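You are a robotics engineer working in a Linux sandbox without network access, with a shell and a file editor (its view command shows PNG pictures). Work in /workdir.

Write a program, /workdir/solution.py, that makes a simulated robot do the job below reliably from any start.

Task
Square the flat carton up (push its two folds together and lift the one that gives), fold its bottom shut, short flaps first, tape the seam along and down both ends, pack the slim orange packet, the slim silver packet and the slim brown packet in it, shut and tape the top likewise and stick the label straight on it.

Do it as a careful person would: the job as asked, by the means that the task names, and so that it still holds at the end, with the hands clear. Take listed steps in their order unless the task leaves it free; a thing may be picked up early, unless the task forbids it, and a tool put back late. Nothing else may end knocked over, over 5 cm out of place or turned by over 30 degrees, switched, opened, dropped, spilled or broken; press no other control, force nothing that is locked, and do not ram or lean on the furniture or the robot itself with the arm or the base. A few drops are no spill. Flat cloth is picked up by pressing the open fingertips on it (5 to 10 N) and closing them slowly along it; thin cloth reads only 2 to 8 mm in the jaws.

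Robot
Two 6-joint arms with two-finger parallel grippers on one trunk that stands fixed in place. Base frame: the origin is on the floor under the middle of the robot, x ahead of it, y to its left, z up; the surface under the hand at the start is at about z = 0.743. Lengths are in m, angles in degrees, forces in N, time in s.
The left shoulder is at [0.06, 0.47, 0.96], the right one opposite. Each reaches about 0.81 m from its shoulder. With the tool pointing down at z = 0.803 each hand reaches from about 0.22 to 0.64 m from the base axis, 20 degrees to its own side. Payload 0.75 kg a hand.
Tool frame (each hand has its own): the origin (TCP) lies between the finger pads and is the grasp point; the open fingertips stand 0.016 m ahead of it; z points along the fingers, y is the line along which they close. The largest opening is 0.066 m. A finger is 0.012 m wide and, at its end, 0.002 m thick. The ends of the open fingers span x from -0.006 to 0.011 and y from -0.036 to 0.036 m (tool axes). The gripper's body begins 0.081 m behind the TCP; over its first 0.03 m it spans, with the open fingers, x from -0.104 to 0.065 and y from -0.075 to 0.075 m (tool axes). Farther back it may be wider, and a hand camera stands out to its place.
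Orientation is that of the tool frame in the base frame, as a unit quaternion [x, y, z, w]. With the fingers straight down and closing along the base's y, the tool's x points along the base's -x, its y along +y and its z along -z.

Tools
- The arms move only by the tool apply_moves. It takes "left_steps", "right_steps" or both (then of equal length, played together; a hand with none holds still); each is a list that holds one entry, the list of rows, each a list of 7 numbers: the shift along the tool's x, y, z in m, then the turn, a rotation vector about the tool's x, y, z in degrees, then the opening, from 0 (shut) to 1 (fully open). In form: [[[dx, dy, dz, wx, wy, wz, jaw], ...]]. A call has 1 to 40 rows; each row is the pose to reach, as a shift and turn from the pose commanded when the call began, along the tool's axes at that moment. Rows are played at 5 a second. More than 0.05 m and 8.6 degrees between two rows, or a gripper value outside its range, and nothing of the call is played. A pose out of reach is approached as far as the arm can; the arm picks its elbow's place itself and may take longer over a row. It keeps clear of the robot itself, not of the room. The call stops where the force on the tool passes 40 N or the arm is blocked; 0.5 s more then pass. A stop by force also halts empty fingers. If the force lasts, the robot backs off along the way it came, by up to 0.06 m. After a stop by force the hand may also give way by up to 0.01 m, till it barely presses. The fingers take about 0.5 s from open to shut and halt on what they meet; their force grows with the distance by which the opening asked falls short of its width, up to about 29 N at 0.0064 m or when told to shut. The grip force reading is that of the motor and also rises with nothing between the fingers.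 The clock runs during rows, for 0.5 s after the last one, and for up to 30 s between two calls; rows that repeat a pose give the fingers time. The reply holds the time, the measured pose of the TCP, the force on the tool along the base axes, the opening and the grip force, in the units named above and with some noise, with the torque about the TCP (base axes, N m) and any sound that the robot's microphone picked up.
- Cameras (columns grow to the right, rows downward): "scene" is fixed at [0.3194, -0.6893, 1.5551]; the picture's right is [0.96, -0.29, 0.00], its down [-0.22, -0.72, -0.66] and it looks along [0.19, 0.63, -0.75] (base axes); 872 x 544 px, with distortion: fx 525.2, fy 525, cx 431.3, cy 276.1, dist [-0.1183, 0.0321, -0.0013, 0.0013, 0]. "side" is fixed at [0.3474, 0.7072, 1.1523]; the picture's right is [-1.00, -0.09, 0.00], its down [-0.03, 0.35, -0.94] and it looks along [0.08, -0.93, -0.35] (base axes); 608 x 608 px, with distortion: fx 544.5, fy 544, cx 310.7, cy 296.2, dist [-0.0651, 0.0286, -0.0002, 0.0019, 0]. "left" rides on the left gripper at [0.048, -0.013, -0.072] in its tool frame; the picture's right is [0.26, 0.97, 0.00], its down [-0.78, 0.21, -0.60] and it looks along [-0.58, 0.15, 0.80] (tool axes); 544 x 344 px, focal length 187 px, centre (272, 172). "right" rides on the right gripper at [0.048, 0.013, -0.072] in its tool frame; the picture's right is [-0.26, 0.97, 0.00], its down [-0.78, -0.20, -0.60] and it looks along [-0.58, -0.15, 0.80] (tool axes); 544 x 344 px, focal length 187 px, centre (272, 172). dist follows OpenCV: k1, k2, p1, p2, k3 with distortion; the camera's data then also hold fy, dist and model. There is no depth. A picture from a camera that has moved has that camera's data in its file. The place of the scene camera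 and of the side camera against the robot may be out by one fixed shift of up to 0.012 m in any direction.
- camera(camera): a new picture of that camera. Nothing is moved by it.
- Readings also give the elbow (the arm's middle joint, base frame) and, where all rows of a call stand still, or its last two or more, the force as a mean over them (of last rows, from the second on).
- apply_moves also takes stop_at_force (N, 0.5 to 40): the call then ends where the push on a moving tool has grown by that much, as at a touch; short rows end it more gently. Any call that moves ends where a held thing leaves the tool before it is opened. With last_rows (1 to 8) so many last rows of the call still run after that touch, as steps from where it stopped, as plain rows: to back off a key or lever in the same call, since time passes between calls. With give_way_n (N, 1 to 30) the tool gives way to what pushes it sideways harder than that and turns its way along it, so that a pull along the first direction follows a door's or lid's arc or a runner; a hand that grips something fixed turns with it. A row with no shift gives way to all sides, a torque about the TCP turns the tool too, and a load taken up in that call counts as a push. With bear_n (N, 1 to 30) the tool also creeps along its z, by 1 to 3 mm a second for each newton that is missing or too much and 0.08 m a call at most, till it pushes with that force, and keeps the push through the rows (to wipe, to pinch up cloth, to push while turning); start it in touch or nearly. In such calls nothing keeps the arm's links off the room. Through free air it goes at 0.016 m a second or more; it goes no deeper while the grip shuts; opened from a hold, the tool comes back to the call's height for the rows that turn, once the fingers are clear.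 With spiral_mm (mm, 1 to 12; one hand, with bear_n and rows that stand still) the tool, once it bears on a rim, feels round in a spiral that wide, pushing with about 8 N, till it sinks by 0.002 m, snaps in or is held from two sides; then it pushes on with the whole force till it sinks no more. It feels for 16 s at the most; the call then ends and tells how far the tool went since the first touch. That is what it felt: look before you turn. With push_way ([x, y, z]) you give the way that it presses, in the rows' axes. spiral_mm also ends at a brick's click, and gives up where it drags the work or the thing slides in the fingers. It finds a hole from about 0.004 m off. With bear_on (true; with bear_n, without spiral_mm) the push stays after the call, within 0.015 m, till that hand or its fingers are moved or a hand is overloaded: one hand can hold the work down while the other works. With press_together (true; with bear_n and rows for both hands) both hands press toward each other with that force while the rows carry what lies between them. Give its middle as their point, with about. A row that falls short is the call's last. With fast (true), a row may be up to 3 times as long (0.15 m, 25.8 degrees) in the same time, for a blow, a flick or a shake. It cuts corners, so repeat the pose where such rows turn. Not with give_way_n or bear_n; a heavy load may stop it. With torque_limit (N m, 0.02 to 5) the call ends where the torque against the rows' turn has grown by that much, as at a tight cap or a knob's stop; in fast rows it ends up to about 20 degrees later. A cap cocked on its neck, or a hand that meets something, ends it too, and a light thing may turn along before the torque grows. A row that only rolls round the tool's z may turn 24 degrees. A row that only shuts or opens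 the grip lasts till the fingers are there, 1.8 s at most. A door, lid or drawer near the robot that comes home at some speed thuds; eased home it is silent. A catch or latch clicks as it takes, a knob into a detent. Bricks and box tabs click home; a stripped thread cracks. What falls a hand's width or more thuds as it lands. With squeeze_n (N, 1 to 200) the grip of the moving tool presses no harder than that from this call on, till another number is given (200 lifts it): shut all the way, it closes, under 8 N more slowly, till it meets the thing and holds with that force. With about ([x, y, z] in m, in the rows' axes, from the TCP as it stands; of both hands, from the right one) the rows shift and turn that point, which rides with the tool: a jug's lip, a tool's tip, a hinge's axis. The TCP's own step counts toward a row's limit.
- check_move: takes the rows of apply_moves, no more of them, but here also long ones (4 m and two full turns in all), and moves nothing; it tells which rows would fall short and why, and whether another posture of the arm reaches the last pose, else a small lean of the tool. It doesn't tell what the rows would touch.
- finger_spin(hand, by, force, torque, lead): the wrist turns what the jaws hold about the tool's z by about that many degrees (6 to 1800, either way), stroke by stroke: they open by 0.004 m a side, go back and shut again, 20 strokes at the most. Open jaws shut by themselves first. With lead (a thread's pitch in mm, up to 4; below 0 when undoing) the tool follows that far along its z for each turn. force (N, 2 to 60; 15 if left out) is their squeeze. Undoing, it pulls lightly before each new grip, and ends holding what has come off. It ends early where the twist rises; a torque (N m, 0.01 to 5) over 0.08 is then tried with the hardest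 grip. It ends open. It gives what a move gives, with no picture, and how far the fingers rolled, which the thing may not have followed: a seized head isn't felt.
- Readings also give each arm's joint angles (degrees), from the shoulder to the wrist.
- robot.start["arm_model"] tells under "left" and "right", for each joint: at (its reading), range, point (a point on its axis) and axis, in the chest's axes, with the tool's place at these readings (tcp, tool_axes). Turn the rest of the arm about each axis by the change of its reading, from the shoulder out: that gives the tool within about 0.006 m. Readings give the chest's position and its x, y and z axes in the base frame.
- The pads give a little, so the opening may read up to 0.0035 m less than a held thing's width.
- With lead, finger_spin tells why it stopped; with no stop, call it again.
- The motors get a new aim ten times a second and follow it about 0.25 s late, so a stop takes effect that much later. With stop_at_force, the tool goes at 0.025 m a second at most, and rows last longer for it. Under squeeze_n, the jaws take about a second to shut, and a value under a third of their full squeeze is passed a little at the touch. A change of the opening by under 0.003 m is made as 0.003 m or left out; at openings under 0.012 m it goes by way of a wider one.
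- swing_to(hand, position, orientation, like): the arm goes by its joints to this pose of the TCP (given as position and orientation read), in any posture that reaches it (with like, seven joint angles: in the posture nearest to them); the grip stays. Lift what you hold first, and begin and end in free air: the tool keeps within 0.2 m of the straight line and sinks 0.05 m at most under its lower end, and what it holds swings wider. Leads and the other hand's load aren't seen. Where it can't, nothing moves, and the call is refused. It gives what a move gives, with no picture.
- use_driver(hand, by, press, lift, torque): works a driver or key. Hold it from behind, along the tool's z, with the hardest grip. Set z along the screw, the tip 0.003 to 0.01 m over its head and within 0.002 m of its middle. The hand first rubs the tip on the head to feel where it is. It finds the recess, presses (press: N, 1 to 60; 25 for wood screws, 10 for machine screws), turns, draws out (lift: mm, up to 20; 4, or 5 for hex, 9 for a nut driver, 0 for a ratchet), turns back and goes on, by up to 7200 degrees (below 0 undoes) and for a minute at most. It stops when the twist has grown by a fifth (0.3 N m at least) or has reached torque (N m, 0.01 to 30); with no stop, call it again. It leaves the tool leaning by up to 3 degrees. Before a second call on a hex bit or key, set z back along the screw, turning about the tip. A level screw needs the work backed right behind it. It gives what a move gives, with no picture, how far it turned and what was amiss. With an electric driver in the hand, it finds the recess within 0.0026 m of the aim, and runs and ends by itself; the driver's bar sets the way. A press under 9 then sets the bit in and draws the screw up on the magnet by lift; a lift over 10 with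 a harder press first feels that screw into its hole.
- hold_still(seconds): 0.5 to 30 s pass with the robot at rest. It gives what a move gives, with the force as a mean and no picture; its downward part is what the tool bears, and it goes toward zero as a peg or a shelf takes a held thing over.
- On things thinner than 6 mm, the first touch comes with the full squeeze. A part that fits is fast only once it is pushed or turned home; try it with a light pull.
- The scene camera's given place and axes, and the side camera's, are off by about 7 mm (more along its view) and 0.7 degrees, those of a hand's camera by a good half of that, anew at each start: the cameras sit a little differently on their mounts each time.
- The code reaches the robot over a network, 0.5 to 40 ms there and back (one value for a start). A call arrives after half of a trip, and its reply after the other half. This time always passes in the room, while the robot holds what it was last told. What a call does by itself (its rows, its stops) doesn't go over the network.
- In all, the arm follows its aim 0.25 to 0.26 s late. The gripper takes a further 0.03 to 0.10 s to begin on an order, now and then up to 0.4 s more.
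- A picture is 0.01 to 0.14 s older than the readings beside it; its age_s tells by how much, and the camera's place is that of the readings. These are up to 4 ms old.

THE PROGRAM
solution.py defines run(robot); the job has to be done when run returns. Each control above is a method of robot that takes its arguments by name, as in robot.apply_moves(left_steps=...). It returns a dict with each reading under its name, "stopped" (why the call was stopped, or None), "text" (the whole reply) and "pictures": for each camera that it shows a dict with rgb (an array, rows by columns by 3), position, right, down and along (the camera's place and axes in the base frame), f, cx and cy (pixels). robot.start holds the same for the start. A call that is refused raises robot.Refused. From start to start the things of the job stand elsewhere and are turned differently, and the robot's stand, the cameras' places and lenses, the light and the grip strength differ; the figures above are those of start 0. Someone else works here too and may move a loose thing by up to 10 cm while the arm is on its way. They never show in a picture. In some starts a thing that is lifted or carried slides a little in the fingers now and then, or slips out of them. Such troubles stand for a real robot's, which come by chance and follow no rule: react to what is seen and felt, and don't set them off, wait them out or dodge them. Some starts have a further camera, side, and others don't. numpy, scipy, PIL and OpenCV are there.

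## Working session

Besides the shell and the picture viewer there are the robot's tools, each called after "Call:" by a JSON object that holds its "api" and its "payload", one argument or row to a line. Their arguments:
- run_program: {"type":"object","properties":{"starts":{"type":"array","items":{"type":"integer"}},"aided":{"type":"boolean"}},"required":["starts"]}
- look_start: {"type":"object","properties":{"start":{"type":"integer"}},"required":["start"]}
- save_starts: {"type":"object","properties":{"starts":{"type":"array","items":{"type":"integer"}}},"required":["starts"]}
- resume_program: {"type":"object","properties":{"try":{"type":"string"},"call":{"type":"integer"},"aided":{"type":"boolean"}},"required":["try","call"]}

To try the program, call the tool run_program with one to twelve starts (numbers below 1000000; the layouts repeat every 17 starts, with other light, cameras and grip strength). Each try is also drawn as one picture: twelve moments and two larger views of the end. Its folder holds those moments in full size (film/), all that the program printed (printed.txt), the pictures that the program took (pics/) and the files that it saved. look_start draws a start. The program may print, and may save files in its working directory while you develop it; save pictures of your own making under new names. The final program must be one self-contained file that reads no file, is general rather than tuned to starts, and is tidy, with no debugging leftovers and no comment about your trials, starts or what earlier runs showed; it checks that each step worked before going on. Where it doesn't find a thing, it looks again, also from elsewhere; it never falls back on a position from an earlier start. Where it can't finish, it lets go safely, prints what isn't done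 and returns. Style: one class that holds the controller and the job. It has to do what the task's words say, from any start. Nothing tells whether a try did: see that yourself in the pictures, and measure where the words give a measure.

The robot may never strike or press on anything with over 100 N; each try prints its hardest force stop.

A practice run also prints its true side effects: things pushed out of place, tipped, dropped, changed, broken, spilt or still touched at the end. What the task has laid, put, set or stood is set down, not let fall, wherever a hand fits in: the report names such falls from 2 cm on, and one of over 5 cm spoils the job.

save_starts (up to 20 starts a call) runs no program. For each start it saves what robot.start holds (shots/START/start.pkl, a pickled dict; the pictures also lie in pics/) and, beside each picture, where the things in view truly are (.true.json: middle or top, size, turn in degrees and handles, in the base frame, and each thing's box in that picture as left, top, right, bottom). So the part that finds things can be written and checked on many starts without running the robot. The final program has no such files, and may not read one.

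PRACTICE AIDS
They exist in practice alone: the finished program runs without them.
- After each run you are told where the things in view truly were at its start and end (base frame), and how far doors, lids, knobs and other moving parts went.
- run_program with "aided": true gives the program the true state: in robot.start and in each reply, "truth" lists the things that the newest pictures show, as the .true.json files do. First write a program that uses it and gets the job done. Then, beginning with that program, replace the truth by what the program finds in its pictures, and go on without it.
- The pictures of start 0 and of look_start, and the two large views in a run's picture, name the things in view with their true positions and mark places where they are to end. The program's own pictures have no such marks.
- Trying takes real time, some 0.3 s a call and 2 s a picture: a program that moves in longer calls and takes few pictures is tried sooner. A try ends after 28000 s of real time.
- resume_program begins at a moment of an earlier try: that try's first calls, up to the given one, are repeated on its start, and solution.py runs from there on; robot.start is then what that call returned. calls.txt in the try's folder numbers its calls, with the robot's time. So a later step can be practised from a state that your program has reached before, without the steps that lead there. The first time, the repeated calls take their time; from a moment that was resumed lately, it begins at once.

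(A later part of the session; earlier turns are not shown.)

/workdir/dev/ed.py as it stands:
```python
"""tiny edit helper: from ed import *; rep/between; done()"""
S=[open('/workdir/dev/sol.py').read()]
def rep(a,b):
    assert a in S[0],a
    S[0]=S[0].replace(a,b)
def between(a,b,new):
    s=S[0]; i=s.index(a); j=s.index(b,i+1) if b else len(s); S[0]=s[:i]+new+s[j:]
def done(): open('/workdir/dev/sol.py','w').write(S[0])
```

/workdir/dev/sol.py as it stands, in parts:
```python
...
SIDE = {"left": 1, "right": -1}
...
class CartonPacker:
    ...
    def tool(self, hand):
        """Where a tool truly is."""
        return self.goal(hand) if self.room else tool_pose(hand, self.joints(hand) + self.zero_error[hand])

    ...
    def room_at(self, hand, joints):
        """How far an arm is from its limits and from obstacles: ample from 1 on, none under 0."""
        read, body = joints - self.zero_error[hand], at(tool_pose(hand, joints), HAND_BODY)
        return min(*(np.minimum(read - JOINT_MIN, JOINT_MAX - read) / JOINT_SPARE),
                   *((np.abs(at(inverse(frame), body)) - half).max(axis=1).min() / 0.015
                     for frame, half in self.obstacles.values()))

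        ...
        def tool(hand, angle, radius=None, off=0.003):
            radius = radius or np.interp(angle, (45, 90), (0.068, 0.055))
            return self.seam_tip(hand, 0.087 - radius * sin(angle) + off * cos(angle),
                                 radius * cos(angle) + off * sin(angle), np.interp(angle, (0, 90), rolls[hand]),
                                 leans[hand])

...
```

View /workdir/v/m.png

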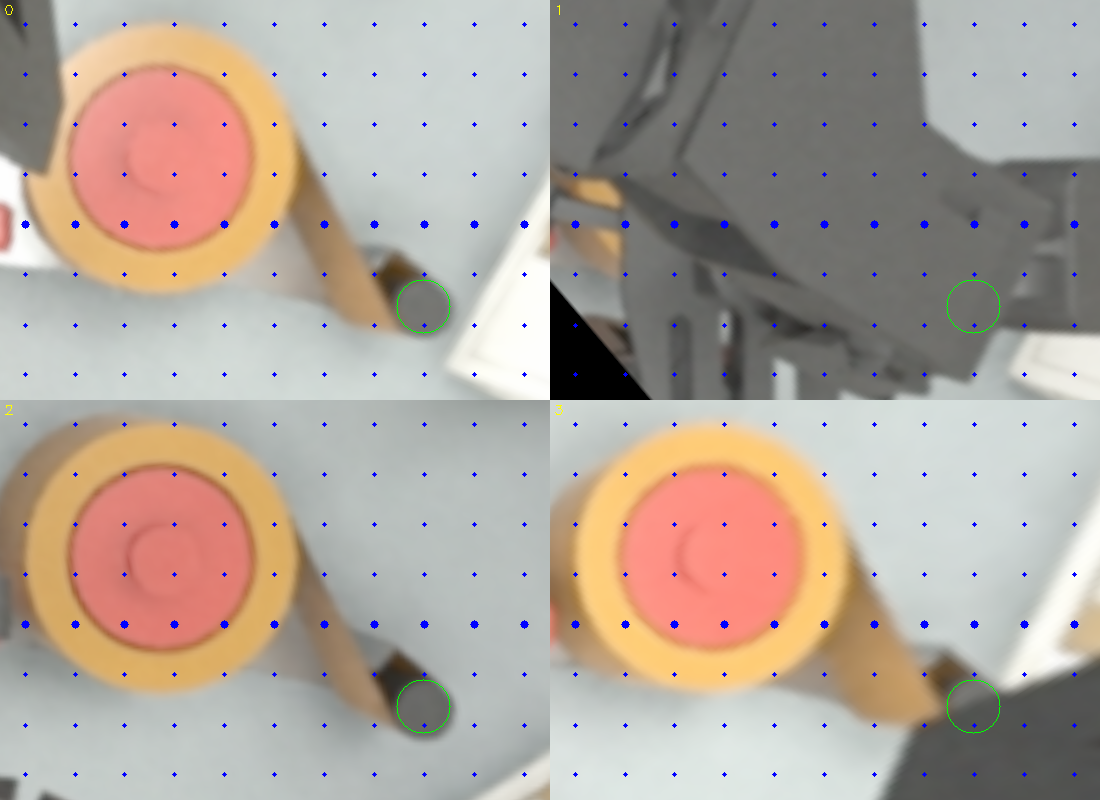

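```bash
cd /workdir/dev; grep -n "def " sol.py | sed -n 1,200p
```

```text
53:def sin(angle):
57:def cos(angle):
61:def unit(vectors):
66:def pose(position=(0, 0, 0), axes=np.eye(3)):
72:def shift(x=0.0, y=0.0, z=0.0):
76:def turn(axis, angle=1.0):
80:def nudge(six):
85:def inverse(frame):
89:def at(frame, points):
93:def aim(z_way, x_way):
100:def rotation_vector(frame):
104:def gap(first, second):
110:def blend(first, second, share):
115:def block(xs, ys, zs):
119:def tip_at(frame, point, axes, finger=0):
126:def arm_chain(hand, joints):
139:def tool_pose(hand, joints):
143:def arm_joints(hand, tool):
160:def arm_balls(hand, joints, opening):
174:def project(view, eye, points):
186:def sample(image, pixels):
191:def outline(corners, eye, spacing=0.008):
207:def filled(mask):
215:def colour_map(view, colour):
237:def likeness(view, eye, shape, frame, shifts, margin):
248:def edge_matches(view, eye, shape, frame, reach):
277:def misfit(view, eye, frame, matches):
293:def lying_tube(skew):
300:def standing_box(below, flaps_up):
309:def disc(x, y, radius, zs):
337:    def __init__(self, robot):
370:    def call(self, control, **arguments):
376:    def joints(self, hand):
379:    def width(self, hand):
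382:    def tool(self, hand):
386:    def tip(self, hand, finger=0):
389:    def goal(self, hand):
392:    def lag(self):
396:    def take_over(self):
403:    def relax(self):
410:    def anchor(self):
418:    def room_at(self, hand, joints):
425:    def solve(self, hand, tool):
433:    def require(self, condition, trouble):
437:    def rehearse(self, step, options, *arguments):
451:    def perform(self, step, options, *arguments):
456:    def order(self, hand, joints):
469:    def play(self, paths, **options):
497:    def move(self, speed=0.1, about=np.zeros(3), wary=False, **tools):
511:    def travel(self, speed=0.2, **tools):
529:    def press(self, **forces):
535:    def settle(self, *hands):
546:    def grip(self, hand, opening, squeeze=200):
550:    def wait(self, seconds):
553:    def rise(self, height, hands=HANDS):
566:    def stand_by(self, point, height, hands=HANDS):
575:    def lift(self, hand, *tools):
582:    def let_go(self, hand):
589:    def set_down(self, hand):
595:    def recover(self):
612:    def look(self, *names):
615:    def look_from(self, hand, place, point):
617:        def ease(tool):
628:    def view_table(self, hand):
636:    def eye(self, view):
643:    def digest(self, name, picture):
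671:    def balance(self, views, flat):
680:    def overlook(self, corners, views, colour):
687:    def search(self, shape, frame, views, xs, ys, yaws, margin=0.012):
698:    def pinpoint(self, shape, frame, views, reach, yaws):
704:    def fit(self, shape, frame, views, spread, reaches=(0.02, 0.01, 0.005)):
714:            def residuals(trial):
722:    def adjust(self, flat, views):
731:        def residuals(trial):
746:    def survey_poses(self, hand, middle):
765:    def park(self, y):
769:    def sight_flat(self):
771:        def sighting(cast):
787:    def survey(self):
809:    def find_lying(self, skews):
826:    def check_lying(self):
832:    def fold_tip(self, x, z, lean, back, finger=0):
836:    def centre_flat(self, leans):
841:        def hands(shares, z):
858:    def clear_fold(self, back):
866:    def open_up(self, back):
870:        def hands(out, *angles, up=0.0):
876:        def squeeze(newtons):
900:    def square_up(self, back):
904:        def left(x, z, lean=30):
907:        def hook(x, angle):
910:        def top(angle):
935:    def search_box(self, frame, flaps_up, views, reach, yaw):
940:    def find_box(self):
950:    def stands(self):
959:    def bottom_up(self):
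967:    def view_box(self, hands=HANDS):
974:    def ready_box(self):
983:    def turn_over(self, grips):
991:        def clamp(stages, out, up=0.0):
1015:    def lead_by_flap(self, frames, find, grip):
1024:        def pinch(frame, out):
1036:    def to_spot(self, frame):
1040:    def stand_up(self, grip):
1050:    def place_box(self, grip):
1055:    def top(self):
1059:    def short_tip(self, hand, angle, extra, up=0.0, off=0.002):
1076:    def fold_short_flaps(self, leans):
1078:        def bend(start, end, newtons):
1097:    def seam_tip(self, hand, y, z, roll, lean, finger=0):
1101:    def spread_long_flaps(self):
1103:        def hands(*points):
1113:    def fold_long_flaps(self, extra):
1117:        def tool(hand, angle, radius=None, off=0.003):
1143:    def find_gun(self, views, reach, yaws, shapes):
1153:    def lay_gun(self, frame):
1157:    def measure_hold(self, droop=0.025):
1169:    def gun_hold(x, roll, lean, spin):
1173:    def grasp_gun(self, x, roll, lean, spin):
1187:    def slide_gun(self, goal, grip):
1196:    def turn_gun_over(self, grip):
1207:    def nudge_gun(self, lean):
1224:    def bring_gun(self, goal):
1246:    def take_gun(self):
1253:    def gun_at(self, x, z, pitch):
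1257:    def roll(self, *stations):
1263:    def tape_seam(self, pitch):
1288:    def tape_marks(self, top, views, contrast):
1303:    def is_taped(self):
1314:    def find_packet(self, colour, views, reach, yaws):
1323:    def pack(self, colour, side, option):
1328:        def grasp(frame, up, lean=lean):
1357:    def rake(self, lean):
1362:        def tool(x, z):
1370:    def sweep(self, way, grip):
1374:    def floor(self):
1377:    def find_packed(self, colour):
1388:    def shove(self, side, spin):
1393:        def tool(x, y, z=0.012):
1408:    def find_label(self, views, reach):
1417:    def is_labelled(self):
1424:    def dab(self, frame, x, y):
1426:        def tool(z):
1435:    def stick_label(self, grip):
1442:        def pinch(frame, x, z, more=0):
1465:    def get_bearings(self):
1470:    def find_feeder(self):
1473:    def open_carton(self):
1485:    def square_carton(self):
1491:    def stand_carton(self):
1496:    def seal(self):
1516:    def return_gun(self):
1520:    def right_box(self):
1526:    def pack_packet(self, colour, side):
1544:    def make_room(self, colour, side):
1550:    def label_box(self):
1556:    def steps(self):
1569:    def succeeds(self, name, step, *arguments):
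1578:    def achieve(self, *step):
1587:    def work(self):
1594:def run(robot):
```

```bash
cd /workdir/dev; sed -n 367,610p sol.py
```

```text
    # ------------------------------------------------------------ moving

    def call(self, control, **arguments):
        reply = self.reading if self.room else getattr(self.robot, control)(**arguments)
        if "left_position" in reply:
            self.reading = reply
        return reply

    def joints(self, hand):
        return np.delete(self.reading[hand + "_joint angles"], 2)

    def width(self, hand):
        return self.reading[hand + "_gripper_width"]

    def tool(self, hand):
        """Where a tool truly is."""
        return self.goal(hand) if self.room else tool_pose(hand, self.joints(hand) + self.zero_error[hand])

    def tip(self, hand, finger=0):
        return at(self.tool(hand), FINGERTIP + finger * OPENING / 2 * Y)

    def goal(self, hand):
        return tool_pose(hand, self.target[hand])

    def lag(self):
        """How far the two hands together are held back from their goals."""
        return sum(gap(self.tool(hand), self.goal(hand))[0] for hand in HANDS)

    def take_over(self):
        """Go on from where the arms stand, as at the start and after a stop."""
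        for hand in HANDS:
            self.ordered[hand] = pose(self.reading[hand + "_position"],
                                      Rotation.from_quat(self.reading[hand + "_orientation"]).as_matrix())
        self.relax()

    def relax(self):
        """Drop the goals and pushes, and take the present postures for the goals."""
        for hand in HANDS:
            self.target[hand] = self.joints(hand) + self.zero_error[hand]
            self.trend[hand], self.trim[hand] = np.zeros(6), np.zeros(6)
            self.push[hand], self.pushing[hand] = np.zeros(3), np.zeros(3)

    def anchor(self):
        """Tell the robot the hands' poses outright, so that the rows count from poses that are known."""
        for hand in HANDS:
            tool = self.order(hand, self.target[hand])
            self.call("swing_to", hand=hand, position=tool[:3, 3].tolist(), like=self.reading[hand + "_joint angles"],
                      orientation=Rotation.from_matrix(tool[:3, :3]).as_quat().tolist())
            self.ordered[hand] = tool

    def room_at(self, hand, joints):
        """How far an arm is from its limits and from obstacles: ample from 1 on, none under 0."""
        read, body = joints - self.zero_error[hand], at(tool_pose(hand, joints), HAND_BODY)
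        return min(*(np.minimum(read - JOINT_MIN, JOINT_MAX - read) / JOINT_SPARE),
                   *((np.abs(at(inverse(frame), body)) - half).max(axis=1).min() / 0.015
                     for frame, half in self.obstacles.values()))

    def solve(self, hand, tool):
        joints = arm_joints(hand, tool)
        if self.room and joints is None:
            self.room[hand] = -99
            return self.target[hand]
        self.require(joints is not None and self.room_at(hand, joints) > -0.3, f"the {hand} hand can't reach there")
        return joints

    def require(self, condition, trouble):
        if not (condition or self.room):
            raise RuntimeError(trouble)

    def rehearse(self, step, options, *arguments):
        """Go through a step in thought with each option; gives the best for each hand, and the room they leave."""
        rooms = {hand: [] for hand in HANDS}
        for option in options:
            twin = copy.copy(self)
            vars(twin).update({name: copy.copy(value) for name, value in vars(self).items() if name != "robot"})
            twin.room = dict.fromkeys(HANDS, 1.0)
            step.__func__(twin, *arguments, dict.fromkeys(HANDS, option))
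            for hand in HANDS:
                rooms[hand].append(round(twin.room[hand], 1))
            if all(max(room) >= 1 for room in rooms.values()):
                break
        return {hand: options[np.argmax(rooms[hand])] for hand in HANDS}, min(map(max, rooms.values()))

    def perform(self, step, options, *arguments):
        choice, room = self.rehearse(step, options, *arguments)
        self.require(room > -0.25, "the work is out of reach")
        step(*arguments, choice)

    def order(self, hand, joints):
        """The pose to command so that an arm comes to these joints despite sag, friction and its push."""
        self.trend[hand] = np.clip(self.trend[hand] + (joints - self.target[hand]) / 0.15, -1, 1)
        self.target[hand] = joints
        missing = self.push[hand] - self.pushing[hand]
        self.pushing[hand] = self.pushing[hand] + unit(missing) * min(2.5, np.linalg.norm(missing))
        tool, points, axes = arm_chain(hand, joints)
        levers = [points[2] - points[1], points[3] - points[2], 0.2 * tool[:3, 2], -0.1 * tool[:3, 0]]
        sag = np.sum(SAG_PER_LEVER * (axes @ np.cross(levers, -Z).T), axis=1)
        give = YIELD_PER_NM * (np.cross(axes, tool[:3, 3] - points) @ self.pushing[hand])
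        lead = FRICTION_LAG * self.trend[hand] + self.trim[hand] + give - sag
        return tool_pose(hand, np.clip(joints - self.zero_error[hand] + lead, JOINT_MIN, JOINT_MAX))

    def play(self, paths, **options):
        """Run equally long lists of joint angles, one row for each."""
        if self.room:
            for hand, path in paths.items():
                stride = np.abs(np.diff([self.target[hand], *path], axis=0)).max()
                self.room[hand] = min(self.room[hand], (45 - stride) / 25, *(self.room_at(hand, q) for q in path))
                self.target[hand] = path[-1]
            return
        rows = [{hand: self.ordered[hand] for hand in paths}]
        for joints in zip(*paths.values()):
            last, new = rows[-1], {hand: self.order(hand, q) for hand, q in zip(paths, joints)}
            parts = int(np.max([np.divide(gap(last[hand], new[hand]), (0.048, 8.4)) for hand in paths])) + 1
            rows += [{hand: blend(last[hand], new[hand], (k + 1) / parts) for hand in paths} for k in range(parts)]
        for first in range(1, len(rows), 40):
            batch, steps = rows[first:first + 40], {}
            for hand in paths:
                relative = [inverse(self.ordered[hand]) @ row[hand] for row in batch]
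                steps[hand + "_steps"] = [[np.r_[step[:3, 3], rotation_vector(step), self.jaw[hand]].tolist()
                                           for step in relative]]
            reply = self.call("apply_moves", **steps, **options)
            trouble = reply["stopped"] or "a pose was out of reach" * ("out of reach" in reply["text"])
            if trouble:
                self.take_over()
                if "left the tool" in trouble:
                    self.jaw["right" if "right hand" in trouble else "left"] = 1.0
                raise RuntimeError(trouble)
            self.ordered.update(batch[-1])

    def move(self, speed=0.1, about=np.zeros(3), wary=False, **tools):
        """Take the hands together along straight lines through a pose, or equally many poses, each.

        A wary move is given up at a touch.
        """
        ways = {hand: [self.goal(hand), *np.reshape(poses, (-1, 4, 4))] @ pose(about) for hand, poses in tools.items()}
        paths = {hand: [] for hand in tools}
        for k in range(1, len(next(iter(ways.values())))):
            rows = int(np.max([np.divide(gap(way[k - 1], way[k]), (0.2 * speed, 6)) for way in ways.values()])) + 1
            for hand, way in ways.items():
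                paths[hand] += [self.solve(hand, blend(way[k - 1], way[k], (row + 1) / rows) @ pose(-about))
                                for row in range(rows)]
        self.play(paths, **({"stop_at_force": 13} if wary else {}))

    def travel(self, speed=0.2, **tools):
        """Move through free air: the tool point goes straight while the wrist joints turn evenly."""
        ends = {hand: self.solve(hand, tool) for hand, tool in tools.items()}
        rows = 1 + int(max(max(gap(self.goal(hand), tools[hand])[0] / (0.2 * speed),
                               np.abs(ends[hand] - self.target[hand]).max() / 6.5) for hand in tools))
        paths = {}
        for hand in tools:
            self.trim[hand] = np.zeros(6)
            paths[hand] = np.linspace(self.target[hand], ends[hand], rows + 1)[1:]
            places = np.linspace(self.goal(hand)[:3, 3], tools[hand][:3, 3], rows + 1)[1:]
            for joints, place in zip(paths[hand], places):
                for _ in range(4):
                    tool, points, axes = arm_chain(hand, joints)
                    slope = np.cross(axes[:3], tool[:3, 3] - points[:3])
                    joints[:3] += np.degrees(np.linalg.solve(slope @ slope.T + 1e-3 * np.eye(3),
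                                                             slope @ (place - tool[:3, 3])))
        self.play(paths)

    def press(self, **forces):
        """Let the hands push with these forces where they stand."""
        self.push.update(forces)
        rows = 1 + int(max(np.linalg.norm(force - self.pushing[hand]) for hand, force in forces.items()) / 2.5)
        self.play({hand: [self.target[hand]] * rows for hand in forces})

    def settle(self, *hands):
        """Trim away what the readings show to be left between free hands and their goals."""
        for _ in range(3):
            off = [hand for hand in hands if gap(self.tool(hand), self.goal(hand))[0] > 0.0012]
            for hand in off:
                error = self.target[hand] - self.joints(hand) - self.zero_error[hand]
                self.trim[hand] = self.trim[hand] + np.clip(np.where(np.abs(error) > 0.06, 0.8 * error, 0), -1, 1)
                self.trend[hand] = np.where(np.abs(error) > 0.1, np.sign(error), self.trend[hand])
            if off:
                self.play({hand: [self.target[hand]] for hand in off})

    def grip(self, hand, opening, squeeze=200):
        self.jaw[hand] = min(opening / OPENING, 1.0)
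        self.play({hand: [self.target[hand]] * 2}, squeeze_n=squeeze)

    def wait(self, seconds):
        self.call("hold_still", seconds=seconds)

    def rise(self, height, hands=HANDS):
        """Stop pushing and take the hands up to a height over the table, drawing them in if need be."""
        tools = {}
        for hand in hands:
            self.push[hand] = np.zeros(3)
            raised = shift(z=max(0.0, self.table + height - self.goal(hand)[2, 3])) @ self.goal(hand)
            inward = unit((SHOULDER[hand] - raised[:3, 3]) * (1, 1, 0))
            options = [pose(inward * draw) @ raised for draw in (0, 0.03, 0.06, 0.1)]
            options += [pose(option[:3, 3], aim(-Z - 0.4 * inward, inward)) for option in options]
            joints = [arm_joints(hand, tool) for tool in options]
            tools[hand] = options[np.argmax([-99 if q is None else min(self.room_at(hand, q), 0.5) for q in joints])]
        self.travel(speed=0.15, **tools)

    def stand_by(self, point, height, hands=HANDS):
        """Put the open hands to both sides of a point, at a height over the table, looking at it."""
        tools = {}
        for hand in hands:
            self.jaw[hand] = 1.0
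            place = np.array([0.36, np.clip(point[1], -0.12, 0.1) + 0.26 * SIDE[hand], self.table + height])
            tools[hand] = pose(place, aim(point - place, -Z) @ turn(Y, 10))
        self.travel(**tools)

    def lift(self, hand, *tools):
        """Lift what a hand holds through some poses, and remember the way back."""
        self.way_back[hand] = [shift(z=0.001) @ self.goal(hand)]
        for tool in tools:
            self.move(**{hand: tool})
            self.way_back[hand].insert(0, tool)

    def let_go(self, hand):
        self.press(**{hand: 0 * Z})
        self.grip(hand, self.width(hand) + 0.03)
        self.way_back.pop(hand, None)
        self.move(**{hand: shift(z=0.04) @ self.goal(hand) @ shift(z=-0.02)})
        self.rise(0.18, [hand])

    def set_down(self, hand):
        """Put what a hand has lifted back where it was taken from."""
        self.travel(**{hand: self.way_back[hand][0]})
        self.move(**{hand: self.way_back[hand]})
        self.let_go(hand)

    def recover(self):
        """After a mishap: let go, draw back, and put back what the hands carry."""
        self.obstacles.pop("box", None)
        self.way_back = {hand: way for hand, way in self.way_back.items()
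                         if self.jaw[hand] == 0 and self.width(hand) > 0.012}
        self.relax()
        self.press(left=0 * Z, right=0 * Z)
        if "right" not in self.way_back:
            self.grip("right", self.width("right") + 0.015)
        self.rise(0.27)
        self.stand_by(np.array([0.42, 0, self.table]), 0.33, [hand for hand in HANDS if hand not in self.way_back])
        self.anchor()
        for hand in list(self.way_back):
            self.set_down(hand)

    # ------------------------------------------------------------ seeing
```

```bash
cd /workdir/dev; sed -n 745,835p sol.py; cat /workdir/runs/095_start92/printed.txt | tail -20
```

```text
    def survey_poses(self, hand, middle):
        """Ten unlike postures from which a hand's camera sees a point of the table."""
        options = []
        for *offset, roll in itertools.product((-0.17, -0.07, 0.03), (-0.1, 0.04, 0.18, 0.3), (0.17, 0.29),
                                               range(0, 360, 30)):
            offset = np.multiply(offset, (1, SIDE[hand], 1))
            tool = pose(middle + offset, aim(-offset, X) @ turn(Z, roll) @ turn(Y, 10))
            joints = arm_joints(hand, tool)
            if joints is not None and tool[0, 3] > 0.26 and tool[1, 3] * SIDE[hand] > -0.15 \
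                    and np.all(np.abs(joints - (30, 10, 100, 0, 65, 0)) < (60, 55, 55, 125, 45, 140)):
                options.append(joints)
        chosen, weights = [self.target[hand]], (2, 2, 2, 1, 2, 0.7)
        for _ in range(10):
            chosen.append(max(options, key=lambda q: np.linalg.norm((q - chosen) * weights, axis=1).min()))
        route = [chosen.pop(0)]
        while chosen:
            route.append(chosen.pop(np.abs(route[-1] - chosen).max(axis=1).argmin()))
        return [tool_pose(hand, joints) for joints in route[1:]]

    def park(self, y):
        self.jaw = {hand: 1.0 for hand in HANDS}
        self.travel(**{hand: pose((0.26, y * SIDE[hand], 1.0), aim(-Z, -X)) for hand in HANDS})

    def sight_flat(self):
        """The flat carton's rough frame, and the fixed cameras' views of it with the arms drawn in and spread."""
        def sighting(cast):
            return self.search(FLAT_SHEET, pose((0.43, 0, 0.74), turn(Z, -85)),
                               [{**view, "tint": view["tint"] + cast} for view in views["scene"]],
                               np.arange(-0.2, 0.2, 0.012), np.arange(-0.35, 0.35, 0.012), range(-50, 51, 5))

        views = {name: [] for name in self.fixed_cameras}
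        for y in (0.18, 0.67):
            self.park(y)
            for name in views:
                views[name] += self.look(name)
        flat, score = max(map(sighting, (0, -0.07, 0.07)), key=lambda found: found[1])
        self.require(score > 0.3, "the flat carton isn't in sight")
        for name in views:
            self.balance(views[name], flat)
        return self.fit(FLAT_FLAPS, flat, views["scene"], ON_THE_LEVEL)[0], sum(views.values(), [])

    def survey(self):
        """Look at the flat carton from many postures, to learn its place and the robot's own errors."""
        before, views = self.sight_flat()
        self.anchor()
        self.table = before[2, 3]
        for hand in HANDS:
            round_trip = []
            for tool in self.survey_poses(hand, at(before, 0.085 * X)):
                self.travel(**{hand: tool})
                self.wait(0.5)
                round_trip += self.look(hand)
            self.balance(round_trip, before)
            views += round_trip
            self.park(0.4)
        after, more = self.sight_flat()
        self.flat, agreement = self.adjust(before, views + more)
        self.table = self.flat[2, 3]
        x, y = np.clip(at(self.flat, 0.085 * X)[:2], (0.41, -0.17), (0.425, -0.08))
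        self.spot = pose((x, -0.095, self.table), turn(Z, -27))
        self.clearing = pose((x, y - 0.01, self.table), turn(Z, -4))
        self.require(gap(before, after)[0] < 0.008 and agreement > 0.7, "the pictures of the carton disagree")

    def find_lying(self, skews):
        """Find the lying carton again, and which of these angles its walls have; gives how far it moved."""
        if self.room:
            return 0.0
        views, known = self.look(*HANDS, "scene"), self.flat
        tries = [(*self.search(lying_tube(skew), known, views, NEARBY, NEARBY, range(-24, 25, 6)), skew)
                 for skew in skews]
        frame, score, skew = max(tries, key=lambda found: found[1])
        self.require(score > 0.15, "the carton isn't in sight")
        if skew < 10:
            self.flat, self.skew = self.fit(FLAT_FLAPS, frame, views, ON_THE_LEVEL)[0], skew
        else:
            tries = [(*self.fit(lying_tube(near), frame, views, ON_THE_LEVEL), near)
                     for near in range(skew - 9, skew + 10, 3)]
            self.flat, _, self.skew = max(tries, key=lambda found: found[1])
        return gap(known, self.flat)[0]

    def check_lying(self):
        self.rise(0.2)
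        self.stand_by(at(self.flat, (0.06, 0, 0.03)), 0.25)
        self.find_lying([2, 20, 35, 50, 65, 80, 95])
        return self.skew

    def fold_tip(self, x, z, lean, back, finger=0):
        """A fingertip in the lying carton's cross-section; the hand leans along x, and back to the robot."""
        return tip_at(self.flat, (x, -0.025, z), turn(X, back) @ aim((-sin(lean), 0, -cos(lean)), -Y), finger)

Couldn't find the carton: the right hand can't reach there
Couldn't find the carton: the right hand can't reach there
Couldn't find the carton: the right hand can't reach there
Couldn't find the carton: the right hand can't reach there
Couldn't find the carton: the right hand can't reach there
Couldn't find the carton: the right hand can't reach there
Couldn't find the carton: the right hand can't reach there
Couldn't find the carton: the right hand can't reach there
Not done: find the carton; find the label; open the carton; square it up; stand it up; shut and tape the bottom; put the tape gun back; turn the box over; pack the orange packet; push it aside; pack the silver packet; push it aside; pack the brown packet; shut and tape the top; put the tape gun back; stick the label on
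```

```bash
cd /workdir/dev; cat > /tmp/e.py <<'EOF'
from ed import *
rep("""            if joints is not None and tool[0, 3] > 0.26 and tool[1, 3] * SIDE[hand] > -0.15 \\
                    and np.all(np.abs(joints - (30, 10, 100, 0, 65, 0)) < (60, 55, 55, 125, 45, 140)):
""","""            if joints is not None and tool[0, 3] > 0.26 and tool[1, 3] * SIDE[hand] > -0.15 \\
                    and np.all(np.abs(joints - (30, 10, 100, 0, 65, 0)) < (60, 55, 55, 125, 45, 140)) \\
                    and self.room_at(hand, joints) > 0.5:
""")
done()
EOF
cp /tmp/e.py e_tmp.py; ./py e_tmp.py; sed -n 1,52p sol.py; sed -n 1141,1312p sol.py
```

```text
"""Set up a flat carton, tape its bottom, pack it, tape its top and label it.

Lengths are in m, angles in degrees, forces in N; poses are 4 x 4 matrices in the base frame.
"""
import copy
import itertools

import cv2
import numpy as np
from scipy.optimize import least_squares
from scipy.spatial.transform import Rotation

HANDS = ("left", "right")
SIDE = {"left": 1, "right": -1}
X, Y, Z = np.eye(3)

# The arms: link lengths, joint limits, and how their soft joints yield.
UPPER_ARM, FOREARM, HAND_LENGTH, ELBOW_CROOK = 0.3059, 0.300, 0.1998, 11.23
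JOINT_MIN = np.array([-174, -103, 24, -174, 4, -174])
JOINT_MAX = np.array([174, 69.5, 177, 174, 125, 174])
JOINT_SPARE = np.array([3, 3, 14, 20, 11, 10])
JOINT_SENSE = {"left": np.array([-1, 1, 1, -1, 1, -1]), "right": np.ones(6)}
SHOULDER = {hand: np.array([0.06, 0.47 * SIDE[hand], 0.96]) for hand in HANDS}
FRICTION_LAG = np.array([0.2, 0.68, 0.47, 0.24, 0.18, 0.35])
YIELD_PER_NM = np.array([0.68, 0.28, 0.38, 0.72, 0.15, 4.5])
SAG_PER_LEVER = np.array([[0, 0, 0, 0], [3.3, 1.7, 1.0, 0.2], [0, 1.7, 0.7, 0],
                          [0, 0, 2.5, 1.3], [0, 0, 1.6, 0.6], [0, 0, 0, -0.8]])
FINGERTIP = np.array([0.003, 0, 0.016])
OPENING = 0.066
HAND_BODY = np.array([*itertools.product((-0.03, 0.03), (-0.075, -0.03, 0.03, 0.075), (-0.081, -0.11)),
                      *itertools.product((-0.11, -0.07, 0.066), (-0.021, 0.021), (-0.09, -0.125)),
                      *itertools.product((-0.035, 0.035), (-0.035, 0.035), (-0.16, -0.23)),
                      *((0, side * y, z) for side in (-1, 1) for y, z in ((0.055, -0.02), (0.073, -0.05)))])

# The carton, from its middle: outer half length and width, flap hinge, shut face, end of the open flaps.
HALF_LENGTH, HALF_WIDTH, HINGE, TAPED, RIM = 0.123, 0.088, 0.051, 0.053, 0.136
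BOARD_TINT = np.array([0.23, 0.33])
GLARE = {"orange": 0.4, "brown": 0.2, "silver": 0.8, "white": 1, "pale": 0.5}
ON_THE_LEVEL = (30, 30, 0, 0, 0, 10)
LEANS = (10, 15, 5, 20, 0, -10, -20, 25, 30, 35, 40, 45)
FLAP_GRIPS = tuple(itertools.product((15, 0, 30, -15, -30), (0, 180), (0, -0.05)))
TURNING_GRIPS = tuple(itertools.product((12, 17, 22), (10, 20, 30, 40), (0, 25, -25)))
GUN_GRIPS = tuple(itertools.product((0, -0.065), (0, 20, -20), (0, 15, 30, -15, -30, 50), (180, 0)))
PACKET_GRIPS = tuple(itertools.product((0, 0.015, 0.03), (0, 180, 170, 190), (20, 24, 28)))
LABEL_GRIPS = tuple(itertools.product((0, -10, 10, -20, 20, -30, 30, -40), (20, 25, 30)))
LOOKOUTS = {"left": ((0.3, 0.23, 0), (0.36, 0.35, 0.03), (0.44, 0.24, 0.08)),
            "right": ((0.4, -0.3, 0.04), (0.36, -0.5, 0.05), (0.46, -0.45, 0.09))}
NEARBY = np.arange(-0.13, 0.131, 0.01)


# ---------------------------------------------------------------- geometry


    # ------------------------------------------------------------ the tape

    def find_gun(self, views, reach, yaws, shapes):
        """Find the tape gun on the table, within reach of where it is thought to be; gives how far off that was."""
        known, shifts = self.gun, np.arange(-reach, reach, 0.01)
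        frame, score, self.gun_shape = max(((*self.search(shape[:2], known, views, shifts, shifts, yaws, 0.01), shape)
                                            for shape in shapes), key=lambda found: found[1])
        frame, support = self.fit(self.gun_shape, frame, views, ON_THE_LEVEL, (0.01, 0.005, 0.003))
        self.require(score > 0.06 and support > 22, "the tape gun isn't in sight")
        self.lay_gun(frame)
        return gap(known, frame)[0]

    def lay_gun(self, frame):
        self.gun = frame
        self.obstacles["tape roll"] = (frame @ shift(0.094, 0.027), np.array([0.05, 0.05, 0.035]))

    def measure_hold(self, droop=0.025):
        """See how the gun hangs in the fingers; its roller may hang lower than it should by so much."""
        if self.room:
            return
        self.require(self.width("right") > 0.012, "the tape gun slipped from the fingers")
        views, gun = self.look(*HANDS, "scene"), self.tool("right") @ inverse(self.hold)
        gun, support = max((self.fit(GUN, gun @ turn(Y, sag), views, (10, 1, 6, 2, 12, 3), (0.012, 0.006, 0.003))
                            for sag in (0, -8, 8, -18)), key=lambda found: found[1])
        self.hold = inverse(gun) @ self.tool("right")
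        self.require(support > 20 and at(inverse(self.hold), ROLLER)[0] > 0.133 - droop, "the tape gun hangs amiss")

    @staticmethod
    def gun_hold(x, roll, lean, spin):
        """The tool in the gun's frame, at a point of its handle."""
        return shift(x) @ turn(X, roll) @ aim((sin(lean), 0, -cos(lean)), cos(spin) * X)

    def grasp_gun(self, x, roll, lean, spin):
        self.hold, self.jaw["right"] = self.gun_hold(x, roll, lean, spin), 0.8
        looking = self.gun_hold(x, roll, lean if spin else max(lean, 25), spin)
        self.travel(right=shift(z=0.14) @ self.gun @ looking @ shift(z=-0.04))
        self.require(self.room or self.find_gun(self.look("right", "scene"), 0.12, range(-30, 31, 6),
                                                [self.gun_shape]) < 0.025, "the tape gun was moved")
        self.move(right=[shift(z=0.04) @ self.gun @ self.hold, self.gun @ self.hold])
        self.settle("right")
        self.grip("right", 0)
        self.require(0.015 < self.width("right") < 0.035, "the fingers missed the gun's handle")
        del self.obstacles["tape roll"]
        if self.gun_home is None:
            self.gun_home = self.gun

    def slide_gun(self, goal, grip):
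        """Take the gun by its handle and slide it over the table."""
        x, roll, lean, spin = grip["right"]
        self.grasp_gun(x, roll, lean, spin)
        self.move(speed=0.08, right=[blend(self.gun, goal, share) @ self.gun_hold(x, roll * (1 - share), lean, spin)
                                     for share in np.linspace(0, 1, 9)])
        self.lay_gun(goal)
        self.let_go("right")

    def turn_gun_over(self, grip):
        """Lift the gun by its handle's end till it hangs, and lay it down on its other face, nose first."""
        x, roll, lean, spin = grip["right"]
        self.grasp_gun(x, roll, lean, spin)
        place = self.gun_ready[:3, 3] + 0.31 * Z
        self.move(right=[shift(z=0.05) @ self.goal("right"), pose(place, self.gun) @ self.gun_hold(0, 0, 0, spin)])
        self.travel(right=pose(place, self.gun_ready) @ self.gun_hold(0, 0, 0, spin + 180))
        arc = [(0.18, 0.29), *((0.2 - 0.31 * sin(angle), 0.275 * cos(angle) - 0.023) for angle in range(10, 86, 15))]
        self.move(speed=0.08, right=[shift(z=z) @ self.gun_ready @ self.gun_hold(x, 0, 35, spin + 180) for x, z in arc])
        self.let_go("right")

    def nudge_gun(self, lean):
        """With the fingertips on its roll, draw a lying gun toward free room, or tip a standing one that way."""
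        body = at(self.gun, self.gun_shape[-1][0])
        start = np.append(body[:, :2].mean(axis=0), body[:, 2].max() + 0.003)
        way, force, self.jaw["right"] = (at(self.gun_ready, (0.06, 0, 0)) - start) * (1, 1, 0), 10, 0.6
        if start[2] > self.table + 0.08:
            side = self.gun[:3, 1] * np.sign(self.gun[:3, 1] @ way - 0.06)
            start, way, force, self.jaw["right"] = start + 0.005 * side - 0.003 * Z, 0.09 * side - 0.015 * Z, 6, 0.0
        ahead = unit((start - SHOULDER["right"]) * (1, 1, 0))
        first, last = (tip_at(pose(point), 0 * Z, aim(sin(angle) * ahead - cos(angle) * Z, -ahead))
                       for point, angle in ((start, lean["right"]), (start + way, 10 + lean["right"] / 3)))
        self.travel(right=shift(z=0.1) @ first)
        self.move(speed=0.06, right=first)
        self.press(right=-force * Z)
        self.move(speed=0.06, about=FINGERTIP, right=last)
        self.rise(0.25, ["right"])

    def bring_gun(self, goal):
        """Look for the gun and see to it that it lies at a goal, the right way up; in stages, if need be."""
        for _ in range(5):
            self.gun = pose((0.52, -0.38, self.table + GUN_HEIGHT))
            self.find_gun(self.view_table("right"), 0.35, range(0, 360, 6), [GUN, GUN_UPSIDE_DOWN, *GUN_ON_EDGE])
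            plans = []
            if self.gun_shape is GUN:
                if np.all(np.less(gap(self.gun, goal), (0.02, 10))):
                    return
                plans.append((self.slide_gun, GUN_GRIPS, goal))
            if self.gun_shape is GUN_UPSIDE_DOWN:
                plans.append((self.turn_gun_over, [grip for grip in GUN_GRIPS if grip[0] < 0]))
            if plans and np.any(np.greater(gap(self.gun, self.gun_ready), (0.05, 25))):
                halfway = pose(self.gun_ready[:3, 3], blend(self.gun, self.gun_ready, 0.5))
                plans.append((self.slide_gun, GUN_GRIPS, halfway))
            rooms = [min(self.rehearse(*plan)[1], 0.5) for plan in plans]
            best = np.argmax([*rooms, -0.15])
            self.perform(*[*plans, (self.nudge_gun, (10, 20, 30, 40, 50))][best])
            if self.gun_shape is GUN and best == 0:
                return
        raise RuntimeError("the tape gun won't come to its place")

    def take_gun(self):
        """Lift the gun level: the hand leans so far that the handle's end lies against it."""
        self.grasp_gun(0, 0, 35, 0)
        self.hold, self.push["right"] = self.gun_hold(0, 0, GUN_SAG, 0), 3 * Z
        self.lift("right", *(shift(z=height) @ self.gun @ self.hold for height in (0.03, 0.28)))
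        self.measure_hold()

    def gun_at(self, x, z, pitch):
        """The tool pose that has the gun's roller at a point in the seam's plane."""
        return self.top() @ pose((x, 0, z), aim(-Y, (cos(pitch), 0, -sin(pitch)))) @ pose(-ROLLER) @ self.hold

    def roll(self, *stations):
        """Lead the roller through stations: x, z, the gun's pitch, and the push along x and z."""
        for x, z, pitch, ahead, up in stations:
            self.push["right"] = (3 + up) * Z + ahead * self.box[:3, 0]
            self.move(speed=0.08, about=at(inverse(self.hold), ROLLER), right=[self.gun_at(x, z, pitch)] * 3)

    def tape_seam(self, pitch):
        """Run one strip up the far wall, along the seam and down the near wall, and cut it."""
        low = pitch["right"]
        self.travel(right=shift(-0.03, -0.17, 0.02) @ self.gun_at(0.17, 0, 80))
        self.move(right=shift(y=-0.09) @ self.gun_at(0.17, 0, 80))
        self.roll((0.16, -0.055, 80, 0, 0))
        self.measure_hold()
        self.roll((0.135, -0.055, 80, 0, 0), (0.113, -0.055, 80, -6, 0), (0.115, -0.008, 80, -6, 0),
                  (0.128, -0.002, 80, 0, 0), (0.13, 0.018, 80, 0, 1), (0.112, 0.02, 80, 0, 0))
        self.measure_hold(0.15)
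        self.roll((0.115, 0.014, 80, 0, -6), (0.06, 0.014, 80, 0, -6))
        self.push["left"] = 0 * Z
        self.move(left=[self.seam_tip("left", 0.035, 0.02, 0, 35, 1)] * 4)
        self.jaw["left"] = 0.0
        self.move(left=self.seam_tip("left", 0.065, 0.02, 32, 22))
        self.push["left"] = -10 * Z
        self.move(left=[self.seam_tip("left", 0.065, 0.002, 32, 22)] * 4)
        self.roll((-0.1, 0.014, 50, 0, -7), (-0.12, 0.014, 45, 0, -7), (-0.13, 0.016, 30, 0, 0),
                  (-0.143, 0.01, low + 3, 0, 0))
        self.measure_hold(0.15)
        self.roll((-0.142, -0.006, low, 0, 0), (-0.133, -0.006, low, 4, 0),
                  *((-0.127, z, low, 7, 0) for z in (-0.006, -0.02, -0.04)))
        self.roll(*((-0.118, -0.025, tilt, 7, 0) for tilt in (32, 42, 52)), (-0.23, -0.02, 50, 0, 0))
        self.travel(right=shift(0, -0.16, 0.08) @ self.goal("right"))

    def tape_marks(self, top, views, contrast):
        """For points up the near wall, along the seam and down the far wall: whether a view shows tape there."""
        depths = np.arange(-0.042, -0.002, 0.006)
        marks = []
        for points, normal in ((block((-HALF_LENGTH,), (0,), depths), -X),
                               (block(np.linspace(-0.114, 0.114, 39), (0,), (0.002,)), Z),
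                               (block((HALF_LENGTH,), (0,), depths[::-1]), X)):
            marks.append(np.zeros(len(points), bool))
            for view, side in itertools.product(views, (-Y, Y)):
                eye, rows = self.eye(view), at(top, [points + 0.01 * side, points + 0.042 * side])
                on, beside = sample(view["tint"], project(view, eye, rows)).sum(axis=2)
                facing = unit(at(inverse(top), eye[:3, 3]) - points) @ normal > 0.2
                marks[-1] |= facing & (beside > 0.4) & (on > beside + contrast)
        return np.hstack(marks)

    def is_taped(self):
        """Look at the seam from its sides and from beyond both its ends; gives whether the tape has no gap."""
        self.view_box()
        views, top = self.look(*HANDS, "scene"), self.top()
        for hand, side in SIDE.items():
            views += self.look_from(hand, at(top, (-side * 0.195, side * 0.11, 0.08)), at(top, (-side * 0.1, 0, -0.02)))
        marks = self.tape_marks(top, views + self.look("scene"), 0.08)
        return np.all(marks[:-1] | marks[1:])
```

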